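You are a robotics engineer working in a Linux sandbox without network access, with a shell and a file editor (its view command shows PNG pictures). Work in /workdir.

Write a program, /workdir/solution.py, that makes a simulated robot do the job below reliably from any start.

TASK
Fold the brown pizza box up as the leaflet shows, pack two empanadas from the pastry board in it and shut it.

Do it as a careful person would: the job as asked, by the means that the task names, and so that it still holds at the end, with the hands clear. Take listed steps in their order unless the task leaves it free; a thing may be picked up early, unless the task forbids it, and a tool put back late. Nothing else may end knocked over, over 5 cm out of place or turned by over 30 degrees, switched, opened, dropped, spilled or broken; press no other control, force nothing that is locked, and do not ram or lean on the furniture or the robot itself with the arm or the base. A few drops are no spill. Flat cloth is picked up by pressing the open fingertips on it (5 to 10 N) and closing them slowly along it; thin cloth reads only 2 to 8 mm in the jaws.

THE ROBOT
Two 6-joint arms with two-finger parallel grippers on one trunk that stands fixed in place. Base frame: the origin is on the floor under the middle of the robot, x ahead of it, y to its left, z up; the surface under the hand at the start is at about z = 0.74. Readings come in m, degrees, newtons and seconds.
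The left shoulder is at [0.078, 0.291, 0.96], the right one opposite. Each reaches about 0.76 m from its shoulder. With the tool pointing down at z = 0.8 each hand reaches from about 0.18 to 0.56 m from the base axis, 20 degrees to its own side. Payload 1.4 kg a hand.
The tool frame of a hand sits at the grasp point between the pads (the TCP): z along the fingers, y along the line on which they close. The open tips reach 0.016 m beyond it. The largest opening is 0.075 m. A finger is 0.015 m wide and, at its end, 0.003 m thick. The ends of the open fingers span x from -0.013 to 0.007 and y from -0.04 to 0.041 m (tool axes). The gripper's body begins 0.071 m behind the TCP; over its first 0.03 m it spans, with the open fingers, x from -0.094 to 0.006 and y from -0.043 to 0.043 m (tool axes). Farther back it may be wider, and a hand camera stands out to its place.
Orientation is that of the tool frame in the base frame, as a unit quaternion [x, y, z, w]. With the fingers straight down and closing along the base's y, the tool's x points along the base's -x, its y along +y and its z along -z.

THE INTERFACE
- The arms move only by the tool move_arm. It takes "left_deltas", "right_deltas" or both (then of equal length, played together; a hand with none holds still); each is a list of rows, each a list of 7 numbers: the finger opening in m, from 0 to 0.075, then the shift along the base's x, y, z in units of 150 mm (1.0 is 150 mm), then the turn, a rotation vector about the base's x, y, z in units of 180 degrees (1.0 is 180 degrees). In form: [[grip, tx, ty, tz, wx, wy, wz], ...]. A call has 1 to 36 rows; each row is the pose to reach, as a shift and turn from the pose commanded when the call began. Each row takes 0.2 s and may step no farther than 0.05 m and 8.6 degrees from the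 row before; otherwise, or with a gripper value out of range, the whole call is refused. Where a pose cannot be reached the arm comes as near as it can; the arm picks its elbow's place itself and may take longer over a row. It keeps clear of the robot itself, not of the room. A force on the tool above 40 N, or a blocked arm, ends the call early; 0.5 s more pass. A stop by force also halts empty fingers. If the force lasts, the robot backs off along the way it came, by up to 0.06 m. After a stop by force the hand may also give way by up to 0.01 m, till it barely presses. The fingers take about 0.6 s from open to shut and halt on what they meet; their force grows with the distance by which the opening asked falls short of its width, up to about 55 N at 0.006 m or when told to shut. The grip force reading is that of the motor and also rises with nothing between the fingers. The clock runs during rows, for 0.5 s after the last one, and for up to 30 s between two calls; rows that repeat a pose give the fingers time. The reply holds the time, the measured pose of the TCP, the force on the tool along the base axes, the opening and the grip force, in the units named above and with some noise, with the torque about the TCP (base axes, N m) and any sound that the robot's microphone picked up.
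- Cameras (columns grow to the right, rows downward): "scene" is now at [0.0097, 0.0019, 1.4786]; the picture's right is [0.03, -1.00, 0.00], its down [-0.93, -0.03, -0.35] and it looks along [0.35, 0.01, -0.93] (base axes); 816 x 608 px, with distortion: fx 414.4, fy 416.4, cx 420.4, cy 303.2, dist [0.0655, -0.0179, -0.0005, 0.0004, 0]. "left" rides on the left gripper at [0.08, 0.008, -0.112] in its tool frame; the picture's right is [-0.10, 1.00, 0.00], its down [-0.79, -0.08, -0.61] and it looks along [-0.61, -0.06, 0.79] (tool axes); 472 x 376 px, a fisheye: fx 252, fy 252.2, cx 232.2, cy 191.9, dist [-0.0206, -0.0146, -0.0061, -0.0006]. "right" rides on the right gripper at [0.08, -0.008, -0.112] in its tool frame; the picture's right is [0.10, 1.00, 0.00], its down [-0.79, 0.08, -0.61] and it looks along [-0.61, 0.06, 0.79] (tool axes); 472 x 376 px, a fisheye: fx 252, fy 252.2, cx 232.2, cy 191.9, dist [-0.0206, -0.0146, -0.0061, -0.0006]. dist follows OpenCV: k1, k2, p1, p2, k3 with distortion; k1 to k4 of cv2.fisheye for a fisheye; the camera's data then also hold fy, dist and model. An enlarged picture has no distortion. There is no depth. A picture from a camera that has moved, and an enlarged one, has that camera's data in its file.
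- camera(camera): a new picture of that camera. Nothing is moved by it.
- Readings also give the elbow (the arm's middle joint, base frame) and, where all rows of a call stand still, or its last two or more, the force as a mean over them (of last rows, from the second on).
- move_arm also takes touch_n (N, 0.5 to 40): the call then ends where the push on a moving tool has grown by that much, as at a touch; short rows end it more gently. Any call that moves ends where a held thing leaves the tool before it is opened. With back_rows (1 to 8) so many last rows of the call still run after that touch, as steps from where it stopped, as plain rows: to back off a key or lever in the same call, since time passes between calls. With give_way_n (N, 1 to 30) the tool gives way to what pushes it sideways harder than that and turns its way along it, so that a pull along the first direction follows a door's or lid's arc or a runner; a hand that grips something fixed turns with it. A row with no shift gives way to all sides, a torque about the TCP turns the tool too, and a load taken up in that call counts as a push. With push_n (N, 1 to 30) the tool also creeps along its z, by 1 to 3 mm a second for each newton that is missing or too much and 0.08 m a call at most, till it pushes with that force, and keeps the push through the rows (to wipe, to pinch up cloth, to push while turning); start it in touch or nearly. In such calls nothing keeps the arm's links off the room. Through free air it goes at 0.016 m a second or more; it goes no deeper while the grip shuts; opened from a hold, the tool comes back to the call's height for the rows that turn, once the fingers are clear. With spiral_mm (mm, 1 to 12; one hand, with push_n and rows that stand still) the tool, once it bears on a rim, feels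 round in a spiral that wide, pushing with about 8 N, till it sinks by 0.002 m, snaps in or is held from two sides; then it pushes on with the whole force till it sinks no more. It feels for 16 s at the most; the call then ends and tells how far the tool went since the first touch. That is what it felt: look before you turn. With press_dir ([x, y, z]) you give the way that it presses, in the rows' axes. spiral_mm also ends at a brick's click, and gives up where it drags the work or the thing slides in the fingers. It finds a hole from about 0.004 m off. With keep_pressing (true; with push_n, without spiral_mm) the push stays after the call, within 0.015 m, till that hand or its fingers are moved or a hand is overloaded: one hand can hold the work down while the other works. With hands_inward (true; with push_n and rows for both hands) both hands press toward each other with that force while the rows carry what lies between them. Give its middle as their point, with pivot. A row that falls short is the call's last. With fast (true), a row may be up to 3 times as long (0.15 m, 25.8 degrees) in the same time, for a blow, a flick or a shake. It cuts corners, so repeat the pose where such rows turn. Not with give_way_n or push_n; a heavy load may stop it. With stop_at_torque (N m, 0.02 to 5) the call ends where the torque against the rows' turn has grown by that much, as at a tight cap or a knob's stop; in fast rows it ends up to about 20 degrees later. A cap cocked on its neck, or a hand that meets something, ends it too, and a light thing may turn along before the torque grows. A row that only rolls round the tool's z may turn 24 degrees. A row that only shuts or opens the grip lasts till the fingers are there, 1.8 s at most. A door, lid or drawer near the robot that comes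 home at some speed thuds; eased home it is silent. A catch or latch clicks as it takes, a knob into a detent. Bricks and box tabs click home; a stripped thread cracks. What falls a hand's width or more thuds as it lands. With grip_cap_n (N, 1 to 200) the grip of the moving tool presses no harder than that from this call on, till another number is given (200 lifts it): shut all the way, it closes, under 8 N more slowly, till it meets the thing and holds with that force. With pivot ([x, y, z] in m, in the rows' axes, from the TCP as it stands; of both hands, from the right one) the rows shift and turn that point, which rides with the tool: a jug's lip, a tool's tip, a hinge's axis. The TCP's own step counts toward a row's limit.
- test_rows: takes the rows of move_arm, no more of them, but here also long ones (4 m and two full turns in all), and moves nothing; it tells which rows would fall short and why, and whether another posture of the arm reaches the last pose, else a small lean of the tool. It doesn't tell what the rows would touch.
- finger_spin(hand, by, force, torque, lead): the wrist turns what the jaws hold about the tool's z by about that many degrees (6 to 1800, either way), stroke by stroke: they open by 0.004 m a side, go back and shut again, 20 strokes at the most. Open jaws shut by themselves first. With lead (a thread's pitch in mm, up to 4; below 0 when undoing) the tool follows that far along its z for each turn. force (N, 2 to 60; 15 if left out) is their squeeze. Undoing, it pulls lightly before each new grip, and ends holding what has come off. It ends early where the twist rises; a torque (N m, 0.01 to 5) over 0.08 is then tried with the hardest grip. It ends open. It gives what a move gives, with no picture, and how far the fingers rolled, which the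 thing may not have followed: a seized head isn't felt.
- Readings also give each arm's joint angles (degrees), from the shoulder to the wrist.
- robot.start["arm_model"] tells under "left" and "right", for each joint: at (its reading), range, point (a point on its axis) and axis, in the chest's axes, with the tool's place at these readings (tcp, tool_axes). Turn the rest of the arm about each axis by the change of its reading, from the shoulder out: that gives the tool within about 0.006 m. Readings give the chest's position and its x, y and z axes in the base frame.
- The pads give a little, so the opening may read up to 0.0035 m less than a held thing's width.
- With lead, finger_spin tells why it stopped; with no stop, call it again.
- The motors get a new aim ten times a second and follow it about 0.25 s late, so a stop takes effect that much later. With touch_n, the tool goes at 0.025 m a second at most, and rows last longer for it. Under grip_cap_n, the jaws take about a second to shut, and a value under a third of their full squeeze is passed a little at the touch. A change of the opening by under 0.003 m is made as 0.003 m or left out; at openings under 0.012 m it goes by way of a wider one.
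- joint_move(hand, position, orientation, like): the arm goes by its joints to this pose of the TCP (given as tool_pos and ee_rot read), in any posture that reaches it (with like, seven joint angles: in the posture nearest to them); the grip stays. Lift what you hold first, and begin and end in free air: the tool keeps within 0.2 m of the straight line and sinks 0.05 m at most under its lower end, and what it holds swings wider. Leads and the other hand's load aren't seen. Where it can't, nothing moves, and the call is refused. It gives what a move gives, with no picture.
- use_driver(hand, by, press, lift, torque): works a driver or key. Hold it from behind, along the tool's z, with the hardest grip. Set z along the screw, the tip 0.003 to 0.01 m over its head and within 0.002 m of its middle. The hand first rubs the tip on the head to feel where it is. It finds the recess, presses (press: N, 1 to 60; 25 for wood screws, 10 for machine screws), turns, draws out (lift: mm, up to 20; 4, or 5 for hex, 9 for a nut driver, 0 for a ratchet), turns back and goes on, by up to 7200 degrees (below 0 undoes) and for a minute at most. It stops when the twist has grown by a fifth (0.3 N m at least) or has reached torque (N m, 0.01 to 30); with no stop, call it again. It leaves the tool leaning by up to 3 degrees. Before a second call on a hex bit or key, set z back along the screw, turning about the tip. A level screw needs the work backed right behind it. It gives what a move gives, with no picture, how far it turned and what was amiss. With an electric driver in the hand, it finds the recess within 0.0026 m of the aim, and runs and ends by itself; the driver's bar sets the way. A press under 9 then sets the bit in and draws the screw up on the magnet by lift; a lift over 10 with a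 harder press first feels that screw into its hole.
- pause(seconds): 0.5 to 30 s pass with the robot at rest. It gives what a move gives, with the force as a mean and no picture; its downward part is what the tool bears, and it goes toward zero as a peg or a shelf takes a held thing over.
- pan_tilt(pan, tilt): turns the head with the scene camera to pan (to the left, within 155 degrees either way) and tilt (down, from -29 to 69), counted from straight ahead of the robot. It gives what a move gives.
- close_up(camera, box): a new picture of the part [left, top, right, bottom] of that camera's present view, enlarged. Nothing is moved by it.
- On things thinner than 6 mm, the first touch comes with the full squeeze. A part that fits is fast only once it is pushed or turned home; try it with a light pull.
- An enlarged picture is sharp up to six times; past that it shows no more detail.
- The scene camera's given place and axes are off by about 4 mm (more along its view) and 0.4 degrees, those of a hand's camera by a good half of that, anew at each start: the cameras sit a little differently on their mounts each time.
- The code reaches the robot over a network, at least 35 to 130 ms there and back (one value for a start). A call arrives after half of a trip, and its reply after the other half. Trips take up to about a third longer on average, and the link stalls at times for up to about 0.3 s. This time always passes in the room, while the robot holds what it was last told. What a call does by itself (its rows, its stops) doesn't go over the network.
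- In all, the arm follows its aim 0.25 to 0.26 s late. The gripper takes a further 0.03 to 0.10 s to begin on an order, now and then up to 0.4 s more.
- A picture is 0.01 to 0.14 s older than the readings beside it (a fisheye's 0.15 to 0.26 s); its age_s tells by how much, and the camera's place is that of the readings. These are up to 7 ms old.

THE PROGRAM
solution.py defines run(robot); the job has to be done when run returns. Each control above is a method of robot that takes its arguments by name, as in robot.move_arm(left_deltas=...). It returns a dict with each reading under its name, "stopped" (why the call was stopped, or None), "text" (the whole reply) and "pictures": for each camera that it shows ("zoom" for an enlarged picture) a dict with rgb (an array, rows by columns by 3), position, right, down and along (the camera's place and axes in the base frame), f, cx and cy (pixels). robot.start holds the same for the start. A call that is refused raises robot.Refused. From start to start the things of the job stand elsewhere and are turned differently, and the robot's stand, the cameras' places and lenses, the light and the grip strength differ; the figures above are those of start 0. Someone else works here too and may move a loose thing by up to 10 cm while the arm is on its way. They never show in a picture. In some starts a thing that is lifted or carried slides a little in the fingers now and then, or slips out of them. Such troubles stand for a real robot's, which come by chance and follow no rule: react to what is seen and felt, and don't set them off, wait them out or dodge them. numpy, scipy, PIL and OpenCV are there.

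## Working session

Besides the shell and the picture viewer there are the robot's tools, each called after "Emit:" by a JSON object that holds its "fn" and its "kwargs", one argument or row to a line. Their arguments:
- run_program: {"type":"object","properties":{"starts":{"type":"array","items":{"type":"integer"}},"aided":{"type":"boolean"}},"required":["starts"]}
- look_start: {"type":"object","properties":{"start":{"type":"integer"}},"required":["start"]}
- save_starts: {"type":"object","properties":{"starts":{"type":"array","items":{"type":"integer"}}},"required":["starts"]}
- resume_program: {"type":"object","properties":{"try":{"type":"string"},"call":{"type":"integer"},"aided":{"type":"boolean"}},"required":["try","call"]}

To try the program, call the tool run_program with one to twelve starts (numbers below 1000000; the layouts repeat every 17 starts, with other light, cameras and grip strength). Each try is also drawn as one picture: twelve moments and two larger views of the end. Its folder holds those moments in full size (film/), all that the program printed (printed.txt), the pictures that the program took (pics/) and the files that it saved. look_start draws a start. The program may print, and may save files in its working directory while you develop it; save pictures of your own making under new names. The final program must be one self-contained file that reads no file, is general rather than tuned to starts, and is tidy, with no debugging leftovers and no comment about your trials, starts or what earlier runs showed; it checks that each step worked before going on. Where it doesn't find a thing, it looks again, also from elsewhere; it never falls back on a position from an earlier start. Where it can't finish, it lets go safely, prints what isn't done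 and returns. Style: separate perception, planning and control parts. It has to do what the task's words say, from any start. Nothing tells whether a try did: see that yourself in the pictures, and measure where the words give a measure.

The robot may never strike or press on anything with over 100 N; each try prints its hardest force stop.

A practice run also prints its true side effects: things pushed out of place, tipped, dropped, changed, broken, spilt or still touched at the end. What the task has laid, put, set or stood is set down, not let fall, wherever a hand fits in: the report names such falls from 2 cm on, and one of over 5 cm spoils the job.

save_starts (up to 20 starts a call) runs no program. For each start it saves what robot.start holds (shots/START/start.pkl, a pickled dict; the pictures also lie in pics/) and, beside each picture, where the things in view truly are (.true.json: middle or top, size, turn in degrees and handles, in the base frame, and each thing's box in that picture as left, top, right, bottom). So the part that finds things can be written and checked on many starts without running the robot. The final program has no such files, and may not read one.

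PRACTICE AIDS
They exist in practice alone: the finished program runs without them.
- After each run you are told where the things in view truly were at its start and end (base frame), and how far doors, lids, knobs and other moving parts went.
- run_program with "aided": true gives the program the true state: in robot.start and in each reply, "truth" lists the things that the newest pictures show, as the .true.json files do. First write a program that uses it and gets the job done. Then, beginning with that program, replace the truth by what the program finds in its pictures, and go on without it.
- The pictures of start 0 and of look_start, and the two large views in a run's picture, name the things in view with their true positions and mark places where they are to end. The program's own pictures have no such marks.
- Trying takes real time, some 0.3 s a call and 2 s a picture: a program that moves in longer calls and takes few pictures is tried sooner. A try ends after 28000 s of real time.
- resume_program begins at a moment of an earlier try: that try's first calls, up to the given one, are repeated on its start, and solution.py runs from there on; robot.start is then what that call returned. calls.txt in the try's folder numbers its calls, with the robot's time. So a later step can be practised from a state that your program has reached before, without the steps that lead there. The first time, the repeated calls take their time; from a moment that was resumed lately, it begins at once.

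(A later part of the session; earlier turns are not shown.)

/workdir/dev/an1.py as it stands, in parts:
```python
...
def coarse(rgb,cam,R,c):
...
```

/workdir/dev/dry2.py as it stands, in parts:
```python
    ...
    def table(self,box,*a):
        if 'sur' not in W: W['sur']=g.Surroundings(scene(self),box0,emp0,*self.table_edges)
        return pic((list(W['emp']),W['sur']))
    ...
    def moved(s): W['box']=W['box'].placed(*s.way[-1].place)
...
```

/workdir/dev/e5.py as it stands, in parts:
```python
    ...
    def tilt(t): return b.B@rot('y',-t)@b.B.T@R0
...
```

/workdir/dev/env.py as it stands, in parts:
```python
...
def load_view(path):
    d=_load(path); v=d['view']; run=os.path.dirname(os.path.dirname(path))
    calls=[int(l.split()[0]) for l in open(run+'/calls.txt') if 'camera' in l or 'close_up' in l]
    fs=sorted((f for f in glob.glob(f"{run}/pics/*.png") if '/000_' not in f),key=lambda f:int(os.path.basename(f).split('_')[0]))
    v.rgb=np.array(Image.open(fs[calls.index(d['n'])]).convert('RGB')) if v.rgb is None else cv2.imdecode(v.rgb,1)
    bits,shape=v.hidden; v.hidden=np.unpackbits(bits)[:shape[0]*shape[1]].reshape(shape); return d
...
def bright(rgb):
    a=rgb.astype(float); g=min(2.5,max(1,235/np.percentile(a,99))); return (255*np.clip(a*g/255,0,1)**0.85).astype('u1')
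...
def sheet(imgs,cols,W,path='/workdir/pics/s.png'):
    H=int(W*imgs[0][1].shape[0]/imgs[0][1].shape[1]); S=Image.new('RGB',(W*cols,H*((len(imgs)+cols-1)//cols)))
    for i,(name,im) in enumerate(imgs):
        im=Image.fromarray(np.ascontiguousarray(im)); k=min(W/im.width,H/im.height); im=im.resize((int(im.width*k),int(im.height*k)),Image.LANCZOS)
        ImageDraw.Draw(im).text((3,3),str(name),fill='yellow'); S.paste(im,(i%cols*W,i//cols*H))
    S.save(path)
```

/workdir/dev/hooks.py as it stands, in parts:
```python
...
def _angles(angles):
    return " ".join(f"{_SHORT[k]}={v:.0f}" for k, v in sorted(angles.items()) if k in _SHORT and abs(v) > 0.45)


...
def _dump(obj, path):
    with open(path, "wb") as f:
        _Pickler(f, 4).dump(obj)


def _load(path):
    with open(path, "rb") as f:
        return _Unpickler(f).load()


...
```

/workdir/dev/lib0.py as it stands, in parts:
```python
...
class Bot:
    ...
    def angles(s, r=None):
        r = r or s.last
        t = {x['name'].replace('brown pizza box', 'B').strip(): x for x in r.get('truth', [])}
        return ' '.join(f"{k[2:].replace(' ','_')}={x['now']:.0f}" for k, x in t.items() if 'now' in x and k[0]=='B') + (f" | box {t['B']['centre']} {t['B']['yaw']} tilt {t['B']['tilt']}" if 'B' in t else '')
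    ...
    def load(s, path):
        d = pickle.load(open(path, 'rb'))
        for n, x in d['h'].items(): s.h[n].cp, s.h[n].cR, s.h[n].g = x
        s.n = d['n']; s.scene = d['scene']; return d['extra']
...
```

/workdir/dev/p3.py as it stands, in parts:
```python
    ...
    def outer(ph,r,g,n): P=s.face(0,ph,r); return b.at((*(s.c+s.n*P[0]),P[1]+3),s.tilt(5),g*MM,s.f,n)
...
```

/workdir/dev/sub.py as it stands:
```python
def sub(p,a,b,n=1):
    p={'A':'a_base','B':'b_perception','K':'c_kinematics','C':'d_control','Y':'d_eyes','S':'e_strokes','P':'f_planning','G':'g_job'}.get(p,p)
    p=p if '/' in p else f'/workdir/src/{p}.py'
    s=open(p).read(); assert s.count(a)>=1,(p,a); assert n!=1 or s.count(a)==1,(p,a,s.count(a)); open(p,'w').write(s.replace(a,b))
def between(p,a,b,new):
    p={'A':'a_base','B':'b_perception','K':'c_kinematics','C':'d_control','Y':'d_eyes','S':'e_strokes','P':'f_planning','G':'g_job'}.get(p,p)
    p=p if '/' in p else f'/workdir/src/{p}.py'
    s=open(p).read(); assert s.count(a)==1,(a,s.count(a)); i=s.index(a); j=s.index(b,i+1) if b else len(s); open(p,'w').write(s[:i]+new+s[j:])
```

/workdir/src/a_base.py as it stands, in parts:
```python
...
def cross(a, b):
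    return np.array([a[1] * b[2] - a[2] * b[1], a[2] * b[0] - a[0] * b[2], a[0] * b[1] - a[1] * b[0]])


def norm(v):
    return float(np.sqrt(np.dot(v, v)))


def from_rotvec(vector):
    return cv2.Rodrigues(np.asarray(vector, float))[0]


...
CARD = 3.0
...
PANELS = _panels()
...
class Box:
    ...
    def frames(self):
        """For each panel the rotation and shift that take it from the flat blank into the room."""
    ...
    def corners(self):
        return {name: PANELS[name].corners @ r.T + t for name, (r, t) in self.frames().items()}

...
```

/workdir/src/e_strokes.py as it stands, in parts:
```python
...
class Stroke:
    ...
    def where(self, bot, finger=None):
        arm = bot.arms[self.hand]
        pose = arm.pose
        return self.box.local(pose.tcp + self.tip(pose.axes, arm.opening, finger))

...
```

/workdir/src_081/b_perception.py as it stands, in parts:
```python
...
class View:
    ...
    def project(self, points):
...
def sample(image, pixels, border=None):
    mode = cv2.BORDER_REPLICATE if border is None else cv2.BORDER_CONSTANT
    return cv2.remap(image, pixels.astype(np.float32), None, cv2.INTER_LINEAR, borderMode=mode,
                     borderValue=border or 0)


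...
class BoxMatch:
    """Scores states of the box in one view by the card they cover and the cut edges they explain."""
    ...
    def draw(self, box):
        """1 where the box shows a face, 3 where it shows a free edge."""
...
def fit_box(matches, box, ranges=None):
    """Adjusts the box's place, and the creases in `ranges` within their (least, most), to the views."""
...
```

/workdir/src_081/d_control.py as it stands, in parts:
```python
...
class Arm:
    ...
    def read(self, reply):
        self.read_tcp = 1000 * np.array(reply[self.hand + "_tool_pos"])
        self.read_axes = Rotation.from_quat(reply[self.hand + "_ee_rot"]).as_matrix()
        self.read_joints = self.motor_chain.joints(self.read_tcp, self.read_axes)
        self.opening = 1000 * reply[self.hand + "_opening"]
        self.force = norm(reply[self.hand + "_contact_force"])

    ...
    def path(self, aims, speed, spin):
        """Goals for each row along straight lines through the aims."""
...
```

View /workdir/pics/s.png

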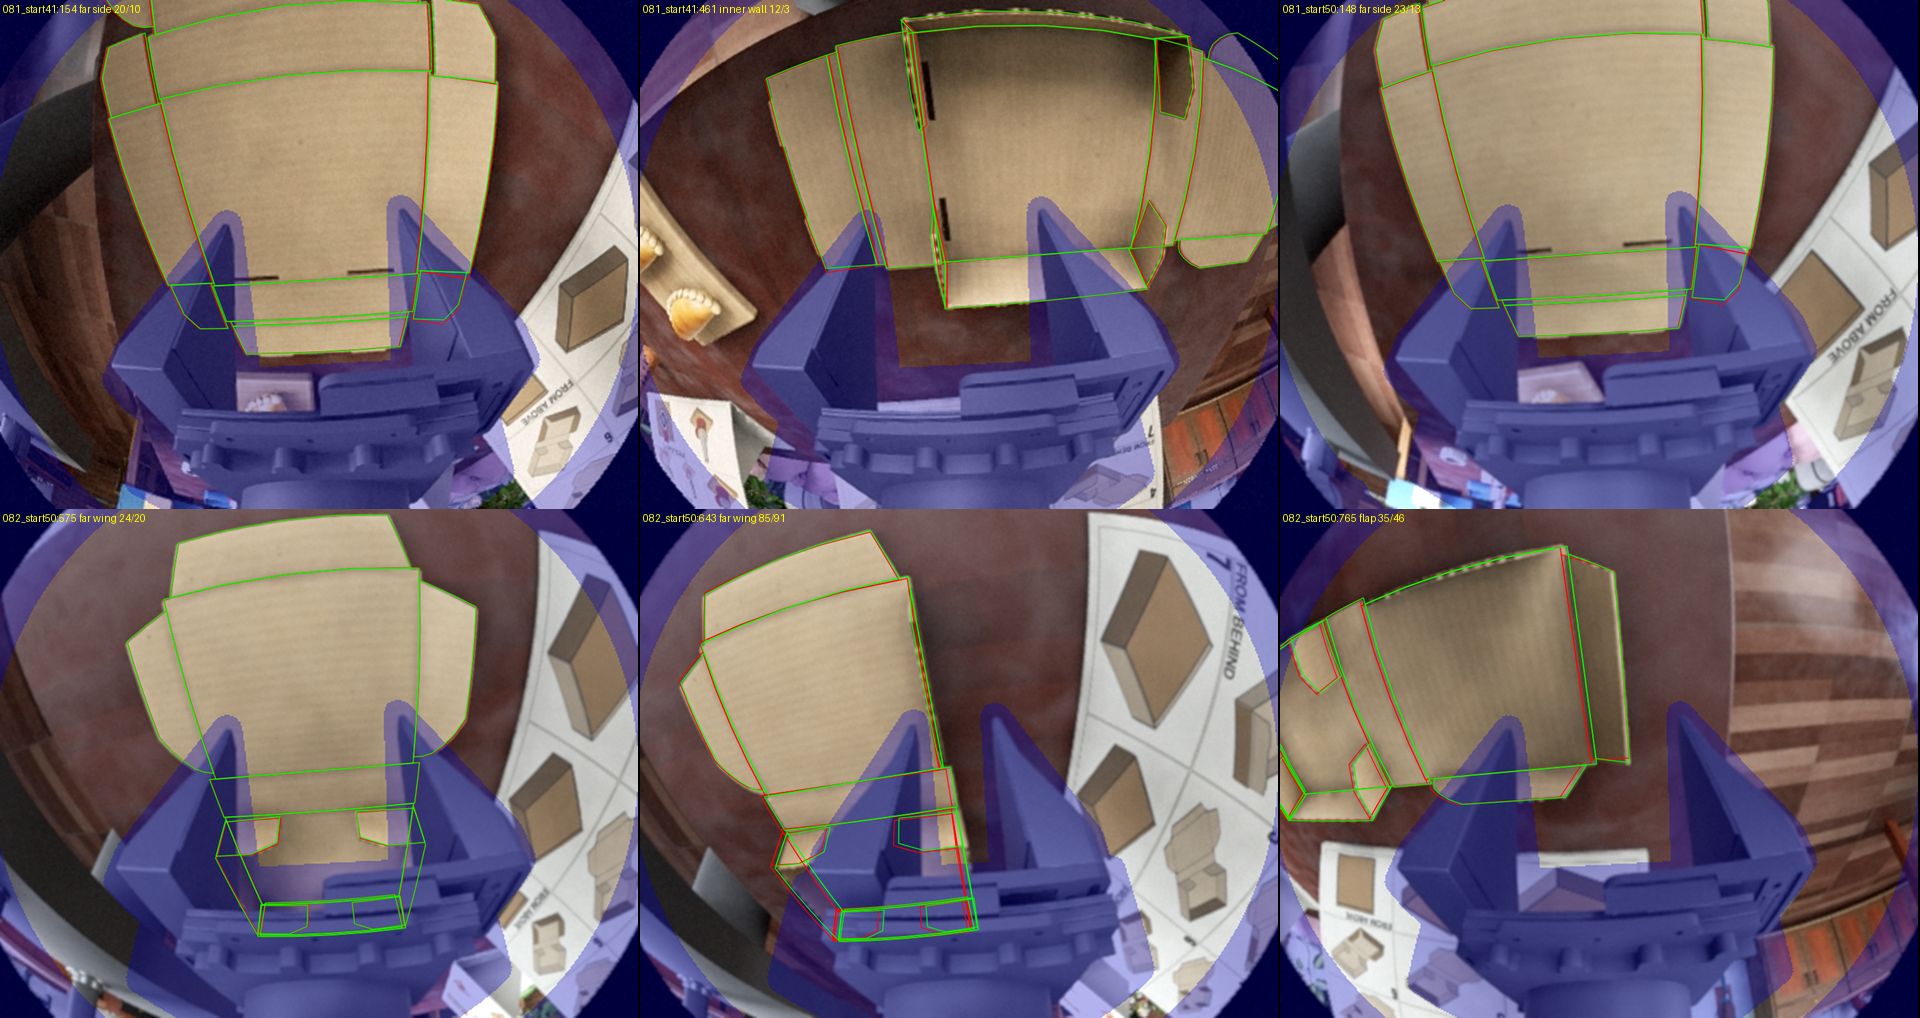

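```bash
cd /workdir; cat > dev/vcache.py <<'E'
# index of saved views that have a watch with fresh truth
exec(open('/workdir/dev/env.py').read())
rows=[]
for p in sorted(glob.glob('/workdir/runs/0[78]*/views/*.pkl')+glob.glob('/workdir/runs/09*/views/*.pkl')+glob.glob('/workdir/runs/1*/views/*.pkl')):
    try: d=_load(p)
    except Exception as e: continue
    w=d['watch'] if isinstance(d['watch'],dict) else {}
    rows.append(dict(path=p,tag=d['tag'],watch=list(w),fresh={k:d['fresh'].get(k) for k in w},truth={k:d['truth'].get(k) for k in w}))
pickle.dump(rows,open('/workdir/dev/vindex.pkl','wb'))
import collections
c=collections.Counter((r['path'].split('/')[3][:3],r['tag'].split()[0],bool(r['watch'])) for r in rows); print(sorted(c.items()))
E
python3 dev/vcache.py; df -h /workdir | tail -1
```

```text
[(('071', 'blank', False), 12), (('071', 'board', False), 12), (('071', 'left', False), 11), (('071', 'right', False), 1), (('071', 'scene', False), 28), (('071', 'sight', False), 56), (('071', 'whole', False), 14), (('072', 'blank', False), 6), (('072', 'left', False), 104), (('072', 'left', True), 59), (('072', 'right', False), 40), (('072', 'right', True), 18), (('072', 'scene', False), 143), (('072', 'scene', True), 65), (('072', 'sight', False), 52), (('072', 'whole', False), 164), (('076', 'blank', False), 6), (('076', 'left', False), 54), (('076', 'left', True), 68), (('076', 'pick', False), 4), (('076', 'right', False), 59), (('076', 'right', True), 8), (('076', 'scene', False), 121), (('076', 'scene', True), 59), (('076', 'sight', False), 48), (('076', 'whole', False), 75), (('081', 'blank', False), 8), (('081', 'left', False), 206), (('081', 'left', True), 149), (('081', 'pick', False), 24), (('081', 'right', False), 160), (('081', 'right', True), 6), (('081',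 'scene', False), 143), (('081', 'scene', True), 121), (('081', 'sight', False), 111), (('081', 'whole', False), 127), (('082', 'left', False), 5), (('082', 'left', True), 17), (('082', 'pick', False), 4), (('082', 'right', False), 4), (('082', 'scene', False), 7), (('082', 'scene', True), 4), (('082', 'whole', False), 9), (('083', 'left', False), 1), (('083', 'right', False), 1), (('083', 'scene', True), 2), (('083', 'tuck', False), 1)]
/dev/vda        252G  5.0G   77G   7% /
```

```bash
cd /workdir; cat > dev/newvis.py <<'E'
def _rim_samples(step=4):
    """Points along the flat blank's outer edge and its creases: (panel, point, the way out of the panel, is a crease)."""
    edges = [(None, np.multiply(a, (sign, 1)), np.multiply(b, (sign, 1)), sign)
             for run in OUTLINE for a, b in zip(run, run[1:]) for sign in (1, -1)]
    edges += [(name, *panel.corners[:2, :2], 1) for name, panel in PANELS.items() if panel.parent]
    samples = []
    for hinged, a, b, sign in edges:
        length = norm(b - a)
        out = -PANELS[hinged].outward[:2] if hinged else sign * (b - a)[::-1] * (1, -1) / length
        for d in np.arange(2 + step / 2, length - 2, step) if length > 7 else ():
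            point = a + d * (b - a) / length
            inside = [((point - 4 * out) @ panel.normals.T - panel.offsets).max() for panel in PANELS.values()]
            samples.append((np.argmin(inside), (*point, CARD / 2), (*out, 0), hinged is not None))
    return [np.array(column) for column in zip(*samples)]


class Outline:
    """Fits a view's camera, and some of the box's creases, to where the card stands against the dark table."""

    PANEL, POINTS, OUT, CREASE = _rim_samples()

    def __init__(self, view, nearest):
        self.view, self.nearest = view, nearest
        self.image = np.sqrt(cv2.GaussianBlur(view.rgb[..., 1].astype(np.float32), (0, 0), 0.7) + 4)
        self.hidden = view.hidden.astype(np.float32)

    def placed(self, box):
        rotations, shifts = (np.array(part)[self.PANEL] for part in zip(*box.frames().values()))
        return (rotations @ self.POINTS[..., None])[..., 0] + shifts, rotations

    def samples(self, view, box):
        """Which of the points are on the outline; for each, the step to the visible rim and the way out across it."""
        points, rotations = self.placed(box)
        out, across, rays = (rotations @ self.OUT[..., None])[..., 0], rotations[..., 2], points - view.origin
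        away = np.cross(np.cross(across, out), rays)
        away /= np.linalg.norm(away, axis=1)[:, None]
        covered = (draw_box(view, box) > 0).astype(np.float32)
        free = [sample(covered, view.project(points[:, None] + np.outer((4, 8), sign)[None] * away[:, None])).max(1) < 0.5
                for sign in (1, -1)]
        away[free[1]] *= -1
        ground = points + 10 * away + rays * ((box.origin[2] - points[:, 2]) / np.minimum(rays[:, 2], -1))[:, None]
        lit = self.CREASE | (out[:, 2] > LIT)       # a cut edge that faces sideways is as dark as the table
        face = np.sign(np.where(lit, (across * away).sum(1), -(across * rays).sum(1)))
        return (free[0] != free[1]) & (ground[:, 0] > self.nearest), across * face[:, None] * CARD / 2, away

    def edges(self, at, out, reach):
        """The steepest drop in brightness along each line, and whether it is one."""
        steps = np.arange(-reach - 1, reach + 1.1, 0.5)
        lines = at[:, None] + steps[:, None] * out[:, None]
        profile = sum(sample(self.image, lines + k * out[:, None, ::-1] * (1, -1)) for k in (-1, 0, 1)) / 3
        drop, steps = profile[:, :-4] - profile[:, 4:], steps[2:-2]
        peak = np.clip(np.argmax(drop * (1 - 0.3 * np.abs(steps) / reach), 1), 1, len(steps) - 2)
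        a, b, c = (drop[np.arange(len(peak)), peak + k] for k in (-1, 0, 1))
        offset = steps[peak] + 0.5 * np.clip(0.5 * (a - c) / np.minimum(a - 2 * b + c, -1e-6), -1, 1)
        return at + offset[:, None] * out, (b > 0.8) & (sample(self.hidden, lines, border=1).max(1) < 0.01)

    def fit(self, box, middle, firm=0, creases=(), reaches=(10, 7, 4, 3, 2)):
        """The camera's turn about `middle` and its shift, the box with those creases, and how many points agree.

        `firm` holds the camera to its height and tilt.
        """
        def state(x):
            rotation = from_rotvec(x[3:6] / 200)
            return (self.view.moved(rotation, middle + x[:3] - rotation @ middle),
                    box.folded({name: box.angles[name] + more for name, more in zip(creases, x[6:])}))

        def misfit(x):
            view, folded = state(x)
            return np.r_[((found - view.project(self.placed(folded)[0] + to_rim)) * out).sum(1)[usable], weights * x]

        x, weights = np.zeros(6 + len(creases)), 0.01 + firm * np.r_[0.1, 0.1, 1, 1, 1, 0.1, [PW] * len(creases)]
        for reach in reaches:
            view, folded = state(x)
            usable, to_rim, away = self.samples(view, folded)
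            rim = self.placed(folded)[0] + to_rim
            at = view.project(rim)
            out = view.project(rim + away) - at
            out /= np.linalg.norm(out, axis=1)[:, None] + 1e-9
            found, sharp = self.edges(at, out, reach)
            usable &= sharp
            x = least_squares(misfit, x, loss="cauchy", f_scale=max(0.3, reach / 8), max_nfev=12).x if not firm else irls(misfit, x, max(0.4, reach / 8))
        self.dbg = (found[usable], misfit(x)[:-len(x)], state(x), usable)
        return x[3:6] / 200, x[:3], state(x)[1], int((np.abs(misfit(x)[:-len(x)]) < 1).sum())


def irls(misfit, x, scale):
    """Least squares that discounts the outliers among all but the last misfits, which hold x itself back."""
    start, step = misfit(x), np.zeros(len(x))
    slopes = np.array([(misfit(x + 0.1 * unit) - start) / 0.1 for unit in np.eye(len(x))]).T
    for _ in range(6):
        weights = 1 / np.hypot(1, (start + slopes @ step) / scale)
        weights[-len(x):] = 1
        step = np.linalg.lstsq(slopes * weights[:, None], -start * weights, rcond=None)[0]
    return x + step

LIT, PW = 0.3, 0.1
def draw_box(view, box):
    m = BoxMatch.__new__(BoxMatch); m.view, m.line = view, 1
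    return m.draw(box)
E
cat > dev/v2.py <<'E'
exec(open('/workdir/dev/env.py').read()); exec(open('/workdir/dev/newvis.py').read())
import collections
rows=[r for r in pickle.load(open('/workdir/dev/vindex.pkl','rb')) if r['watch'] and r['tag'] in sys.argv[1].split(',') and r['path'].split('/')[3][:3]>='081']
if len(sys.argv)>2: exec(sys.argv[2])
cache_p='/tmp/coarse.pkl'; cache=_load(cache_p) if os.path.exists(cache_p) else {}
S=collections.defaultdict(list); t0=time.time()
for r in rows:
    d=load_view(r['path']); v,box,watch=d['view'],d['box'],d['watch']
    if r['path'] not in cache:
        m=BoxMatch(v,box); cache[r['path']]=max((fit_box([m],s,watch) for s in ([box,box.folded(d['guess'])] if d['guess'] else [box])),key=m.score)
    f=cache[r['path']]
    o=Outline(v,150); rot,sh,g,n=o.fit(f,f.point((0,60,0)),globals().get('FIRM',1) * (1 if v.fisheye else 3),list(watch),(5,3,2,2))
    for k in watch:
        t=d['truth'].get(k)
        if t is None: continue
        S[(k.split()[-1] if 'wall' not in k else k,0 if t<23 else 1 if t<65 else 2)].append((f.angles[k]-t,g.angles[k]-t,r['path'][14:].replace('/views/',':')[:-4],n))
_dump(cache,cache_p)
for k,e in sorted(S.items()):
    a=np.array([x[:2] for x in e]); w=sorted(e,key=lambda x:-abs(x[1]))[:2]
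    print(k,len(e),'coarse %.1f±%.1f'%(a[:,0].mean(),a[:,0].std()),'fine %.1f±%.1f'%(a[:,1].mean(),a[:,1].std()),[(x[2],round(x[1]),x[3]) for x in w])
print(time.time()-t0)
E
python3 dev/v2.py left,right
```

```text
('flap', 0) 16 coarse -0.8±2.9 fine 1.7±2.0 [('081_start36:702', 6, 126), ('081_start38:785', 4, 85)]
('flap', 1) 17 coarse -2.5±2.7 fine 2.6±0.7 [('081_start50:707', 3, 130), ('082_start50:747', 3, 164)]
('flap', 2) 9 coarse -19.0±24.2 fine -19.5±26.8 [('081_start44:794', -69, 59), ('081_start50:729', -53, 69)]
('inner wall', 0) 23 coarse 7.4±4.5 fine 6.2±4.3 [('081_start50:492', 18, 111), ('081_start50:456', 15, 113)]
('side', 0) 16 coarse 6.4±4.8 fine 1.0±4.6 [('081_start39:282', -12, 94), ('081_start36:158', 8, 111)]
('side', 1) 1 coarse 6.0±0.0 fine 6.2±0.0 [('081_start35:246', 6, 92)]
('wing', 0) 36 coarse 2.2±5.4 fine 2.3±3.3 [('082_start50:664', -8, 81), ('081_start44:697', 8, 108)]
('wing', 1) 52 coarse 0.7±3.1 fine 4.0±0.9 [('081_start44:719', 6, 106), ('081_start38:747', 6, 117)]
('wing', 2) 2 coarse -3.2±2.8 fine -1.9±1.3 [('082_start50:643', -3, 165), ('082_start50:713', -1, 86)]
62.98605442047119
```

```bash
cd /workdir; cat > dev/v3.py <<'E'
exec(open('/workdir/dev/env.py').read()); exec(open('/workdir/dev/newvis.py').read())
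import collections
rows=[r for r in pickle.load(open('/workdir/dev/vindex.pkl','rb')) if r['tag'] in sys.argv[1].split(',') and r['path'].split('/')[3][:3]>='081'][::int(sys.argv[2])]
S=collections.defaultdict(list); names=list(PANELS); X=[]
for r in rows:
    d=load_view(r['path']); v,box=d['view'],d['box'].folded(d['truth'])
    f=fit_box([BoxMatch(v,box)],box)
    o=Outline(v,150); rot,sh,g,n=o.fit(f,f.point((0,60,0)),1 if v.fisheye else 3,[],(5,3,2,2))
    found,res,(vv,bb),us=o.dbg; pts=o.placed(bb)[0][us]; mm=np.linalg.norm(pts-vv.origin,axis=1)/v.focal[0]
    X.append([*sh,*np.degrees(rot),n,len(res)])
    for p,c in set(zip(o.PANEL[us],o.CREASE[us])):
        sel=(o.PANEL[us]==p)&(o.CREASE[us]==c); k=names[p]; t=box.angles[k]
        if sel.sum()>5: S[(k if 'side' in k or 'w' in k else k.split()[-1],'crease' if c else 'edge',0 if t<5 else 1 if t<23 else 2 if t<65 else 3)].append(np.median((res*mm)[sel]))
for k,e in sorted(S.items()):
    if len(e)>3: print(*k,len(e),'%.2f±%.2f'%(np.median(e),np.std(e)),end=' | ')
X=np.array(X); np.set_printoptions(precision=2); print('\n',X.mean(0),X.std(0))
E
python3 dev/v3.py left,right 3 & python3 dev/v3.py scene 2 > /tmp/o2; wait; cat /tmp/o2
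```

```text
ear crease 3 112 0.40±0.73 | ear edge 0 110 0.14±0.32 | ear edge 3 34 0.10±0.54 | far side crease 3 21 -0.20±0.19 | far side edge 0 14 -0.12±0.05 | far side edge 1 8 -0.04±0.03 | far side edge 3 103 -0.82±0.54 | far wing edge 0 52 -0.00±0.33 | far wing edge 1 6 0.03±0.07 | far wing edge 2 62 0.03±0.49 | far wing edge 3 4 -0.34±0.43 | flap crease 3 17 0.09±0.36 | flap edge 0 63 -0.02±0.14 | flap edge 1 4 0.06±0.04 | flap edge 2 8 0.03±0.12 | flap edge 3 19 0.47±0.46 | front wall crease 3 14 -0.03±0.32 | inner wall edge 0 71 0.05±0.22 | inner wall edge 1 11 0.10±0.14 | near side crease 3 54 -0.06±0.65 | near side edge 0 23 -0.09±0.12 | near side edge 1 8 -0.08±0.09 | near side edge 3 65 -0.65±0.57 | near wing crease 2 12 -0.01±0.10 | near wing edge 0 35 0.02±0.10 | near wing edge 1 4 -0.09±0.10 | near wing edge 2 34 -0.26±0.53 | wall top crease 3 16 -0.03±0.36 | 
 [  0.12  -0.23   0.69  -0.03  -0.08   0.03 115.37 132.81] [ 0.74  1.16  1.03  0.21  0.15  0.26 29.36 34.14]
ear crease 3 36 -0.44±0.58 | ear edge 0 179 0.16±0.14 | ear edge 3 45 -0.53±0.36 | far side edge 0 22 -0.10±0.03 | far side edge 3 113 -1.35±0.41 | far wing edge 0 82 0.02±0.05 | far wing edge 2 49 -0.19±0.43 | far wing edge 3 5 -0.38±0.15 | flap crease 3 40 -0.10±0.33 | flap edge 0 90 -0.01±0.05 | flap edge 2 4 0.10±0.01 | flap edge 3 25 0.56±0.44 | front wall crease 3 31 -0.05±0.14 | inner wall edge 0 74 0.01±0.03 | inner wall edge 1 5 -0.04±0.12 | near side crease 3 88 -0.22±0.23 | near side edge 0 31 -0.11±0.07 | near wing crease 2 14 0.27±0.24 | near wing crease 3 4 -0.28±0.03 | near wing edge 0 77 -0.01±0.10 | near wing edge 2 42 -0.07±0.40 | wall top crease 3 49 0.14±0.37 | 
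 [  0.21  -0.03   0.06  -0.    -0.02  -0.02 204.21 243.42] [ 0.38  0.3   0.17  0.07  0.05  0.11 50.99 42.47]
```

```bash
cd /workdir; python3 - <<'E'
import sys; sys.path.insert(0,'/workdir/dev')
from sub import *
sub('/workdir/dev/newvis.py','''        face = np.sign(np.where(lit, (across * away).sum(1), -(across * rays).sum(1)))''','''        face = np.sign(np.where(lit, (across * away).sum(1), -(across * rays).sum(1))) * np.where(lit & ~self.CREASE & ((out * rays).sum(1) < 0), LF, 1)''')
sub('/workdir/dev/newvis.py','LIT, PW = 0.3, 0.1','LIT, PW, LF = 0.3, 0.1, 1')
E
cat > dev/v4.py <<'E'
exec(open('/workdir/dev/env.py').read()); exec(open('/workdir/dev/newvis.py').read())
imgs=[]
for a in sys.argv[1:]:
    pat,n=a.split(':'); d=load_view(f'/workdir/runs/{pat}/views/{int(n):03d}.pkl'); v,box=d['view'],d['box'].folded(d['truth'])
    f=fit_box([BoxMatch(v,box)],box)
    o=Outline(v,150); o.fit(f,f.point((0,60,0)),1 if v.fisheye else 3,[],(5,3,2,2)); found,res,(vv,bb),us=o.dbg
    k=3 if v.fisheye else 2; img=cv2.resize(bright(v.rgb),None,fx=k,fy=k,interpolation=cv2.INTER_CUBIC)
    for p,r in zip(found,res): cv2.circle(img,tuple(np.round((p+.5)*k-.5).astype(int).tolist()),2+int(min(abs(r),2)*2),(0,255,0) if abs(r)<.35 else (255,0,0) if r>0 else (0,120,255),1)
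    imgs.append((a+' '+_angles({k:d['truth'][k] for k in d['watch']}),img))
sheet(imgs,2,900)
E
python3 dev/v4.py 081_start44:719 081_start50:492 081_start39:282 081_start44:794
```

```text
(no output)
```

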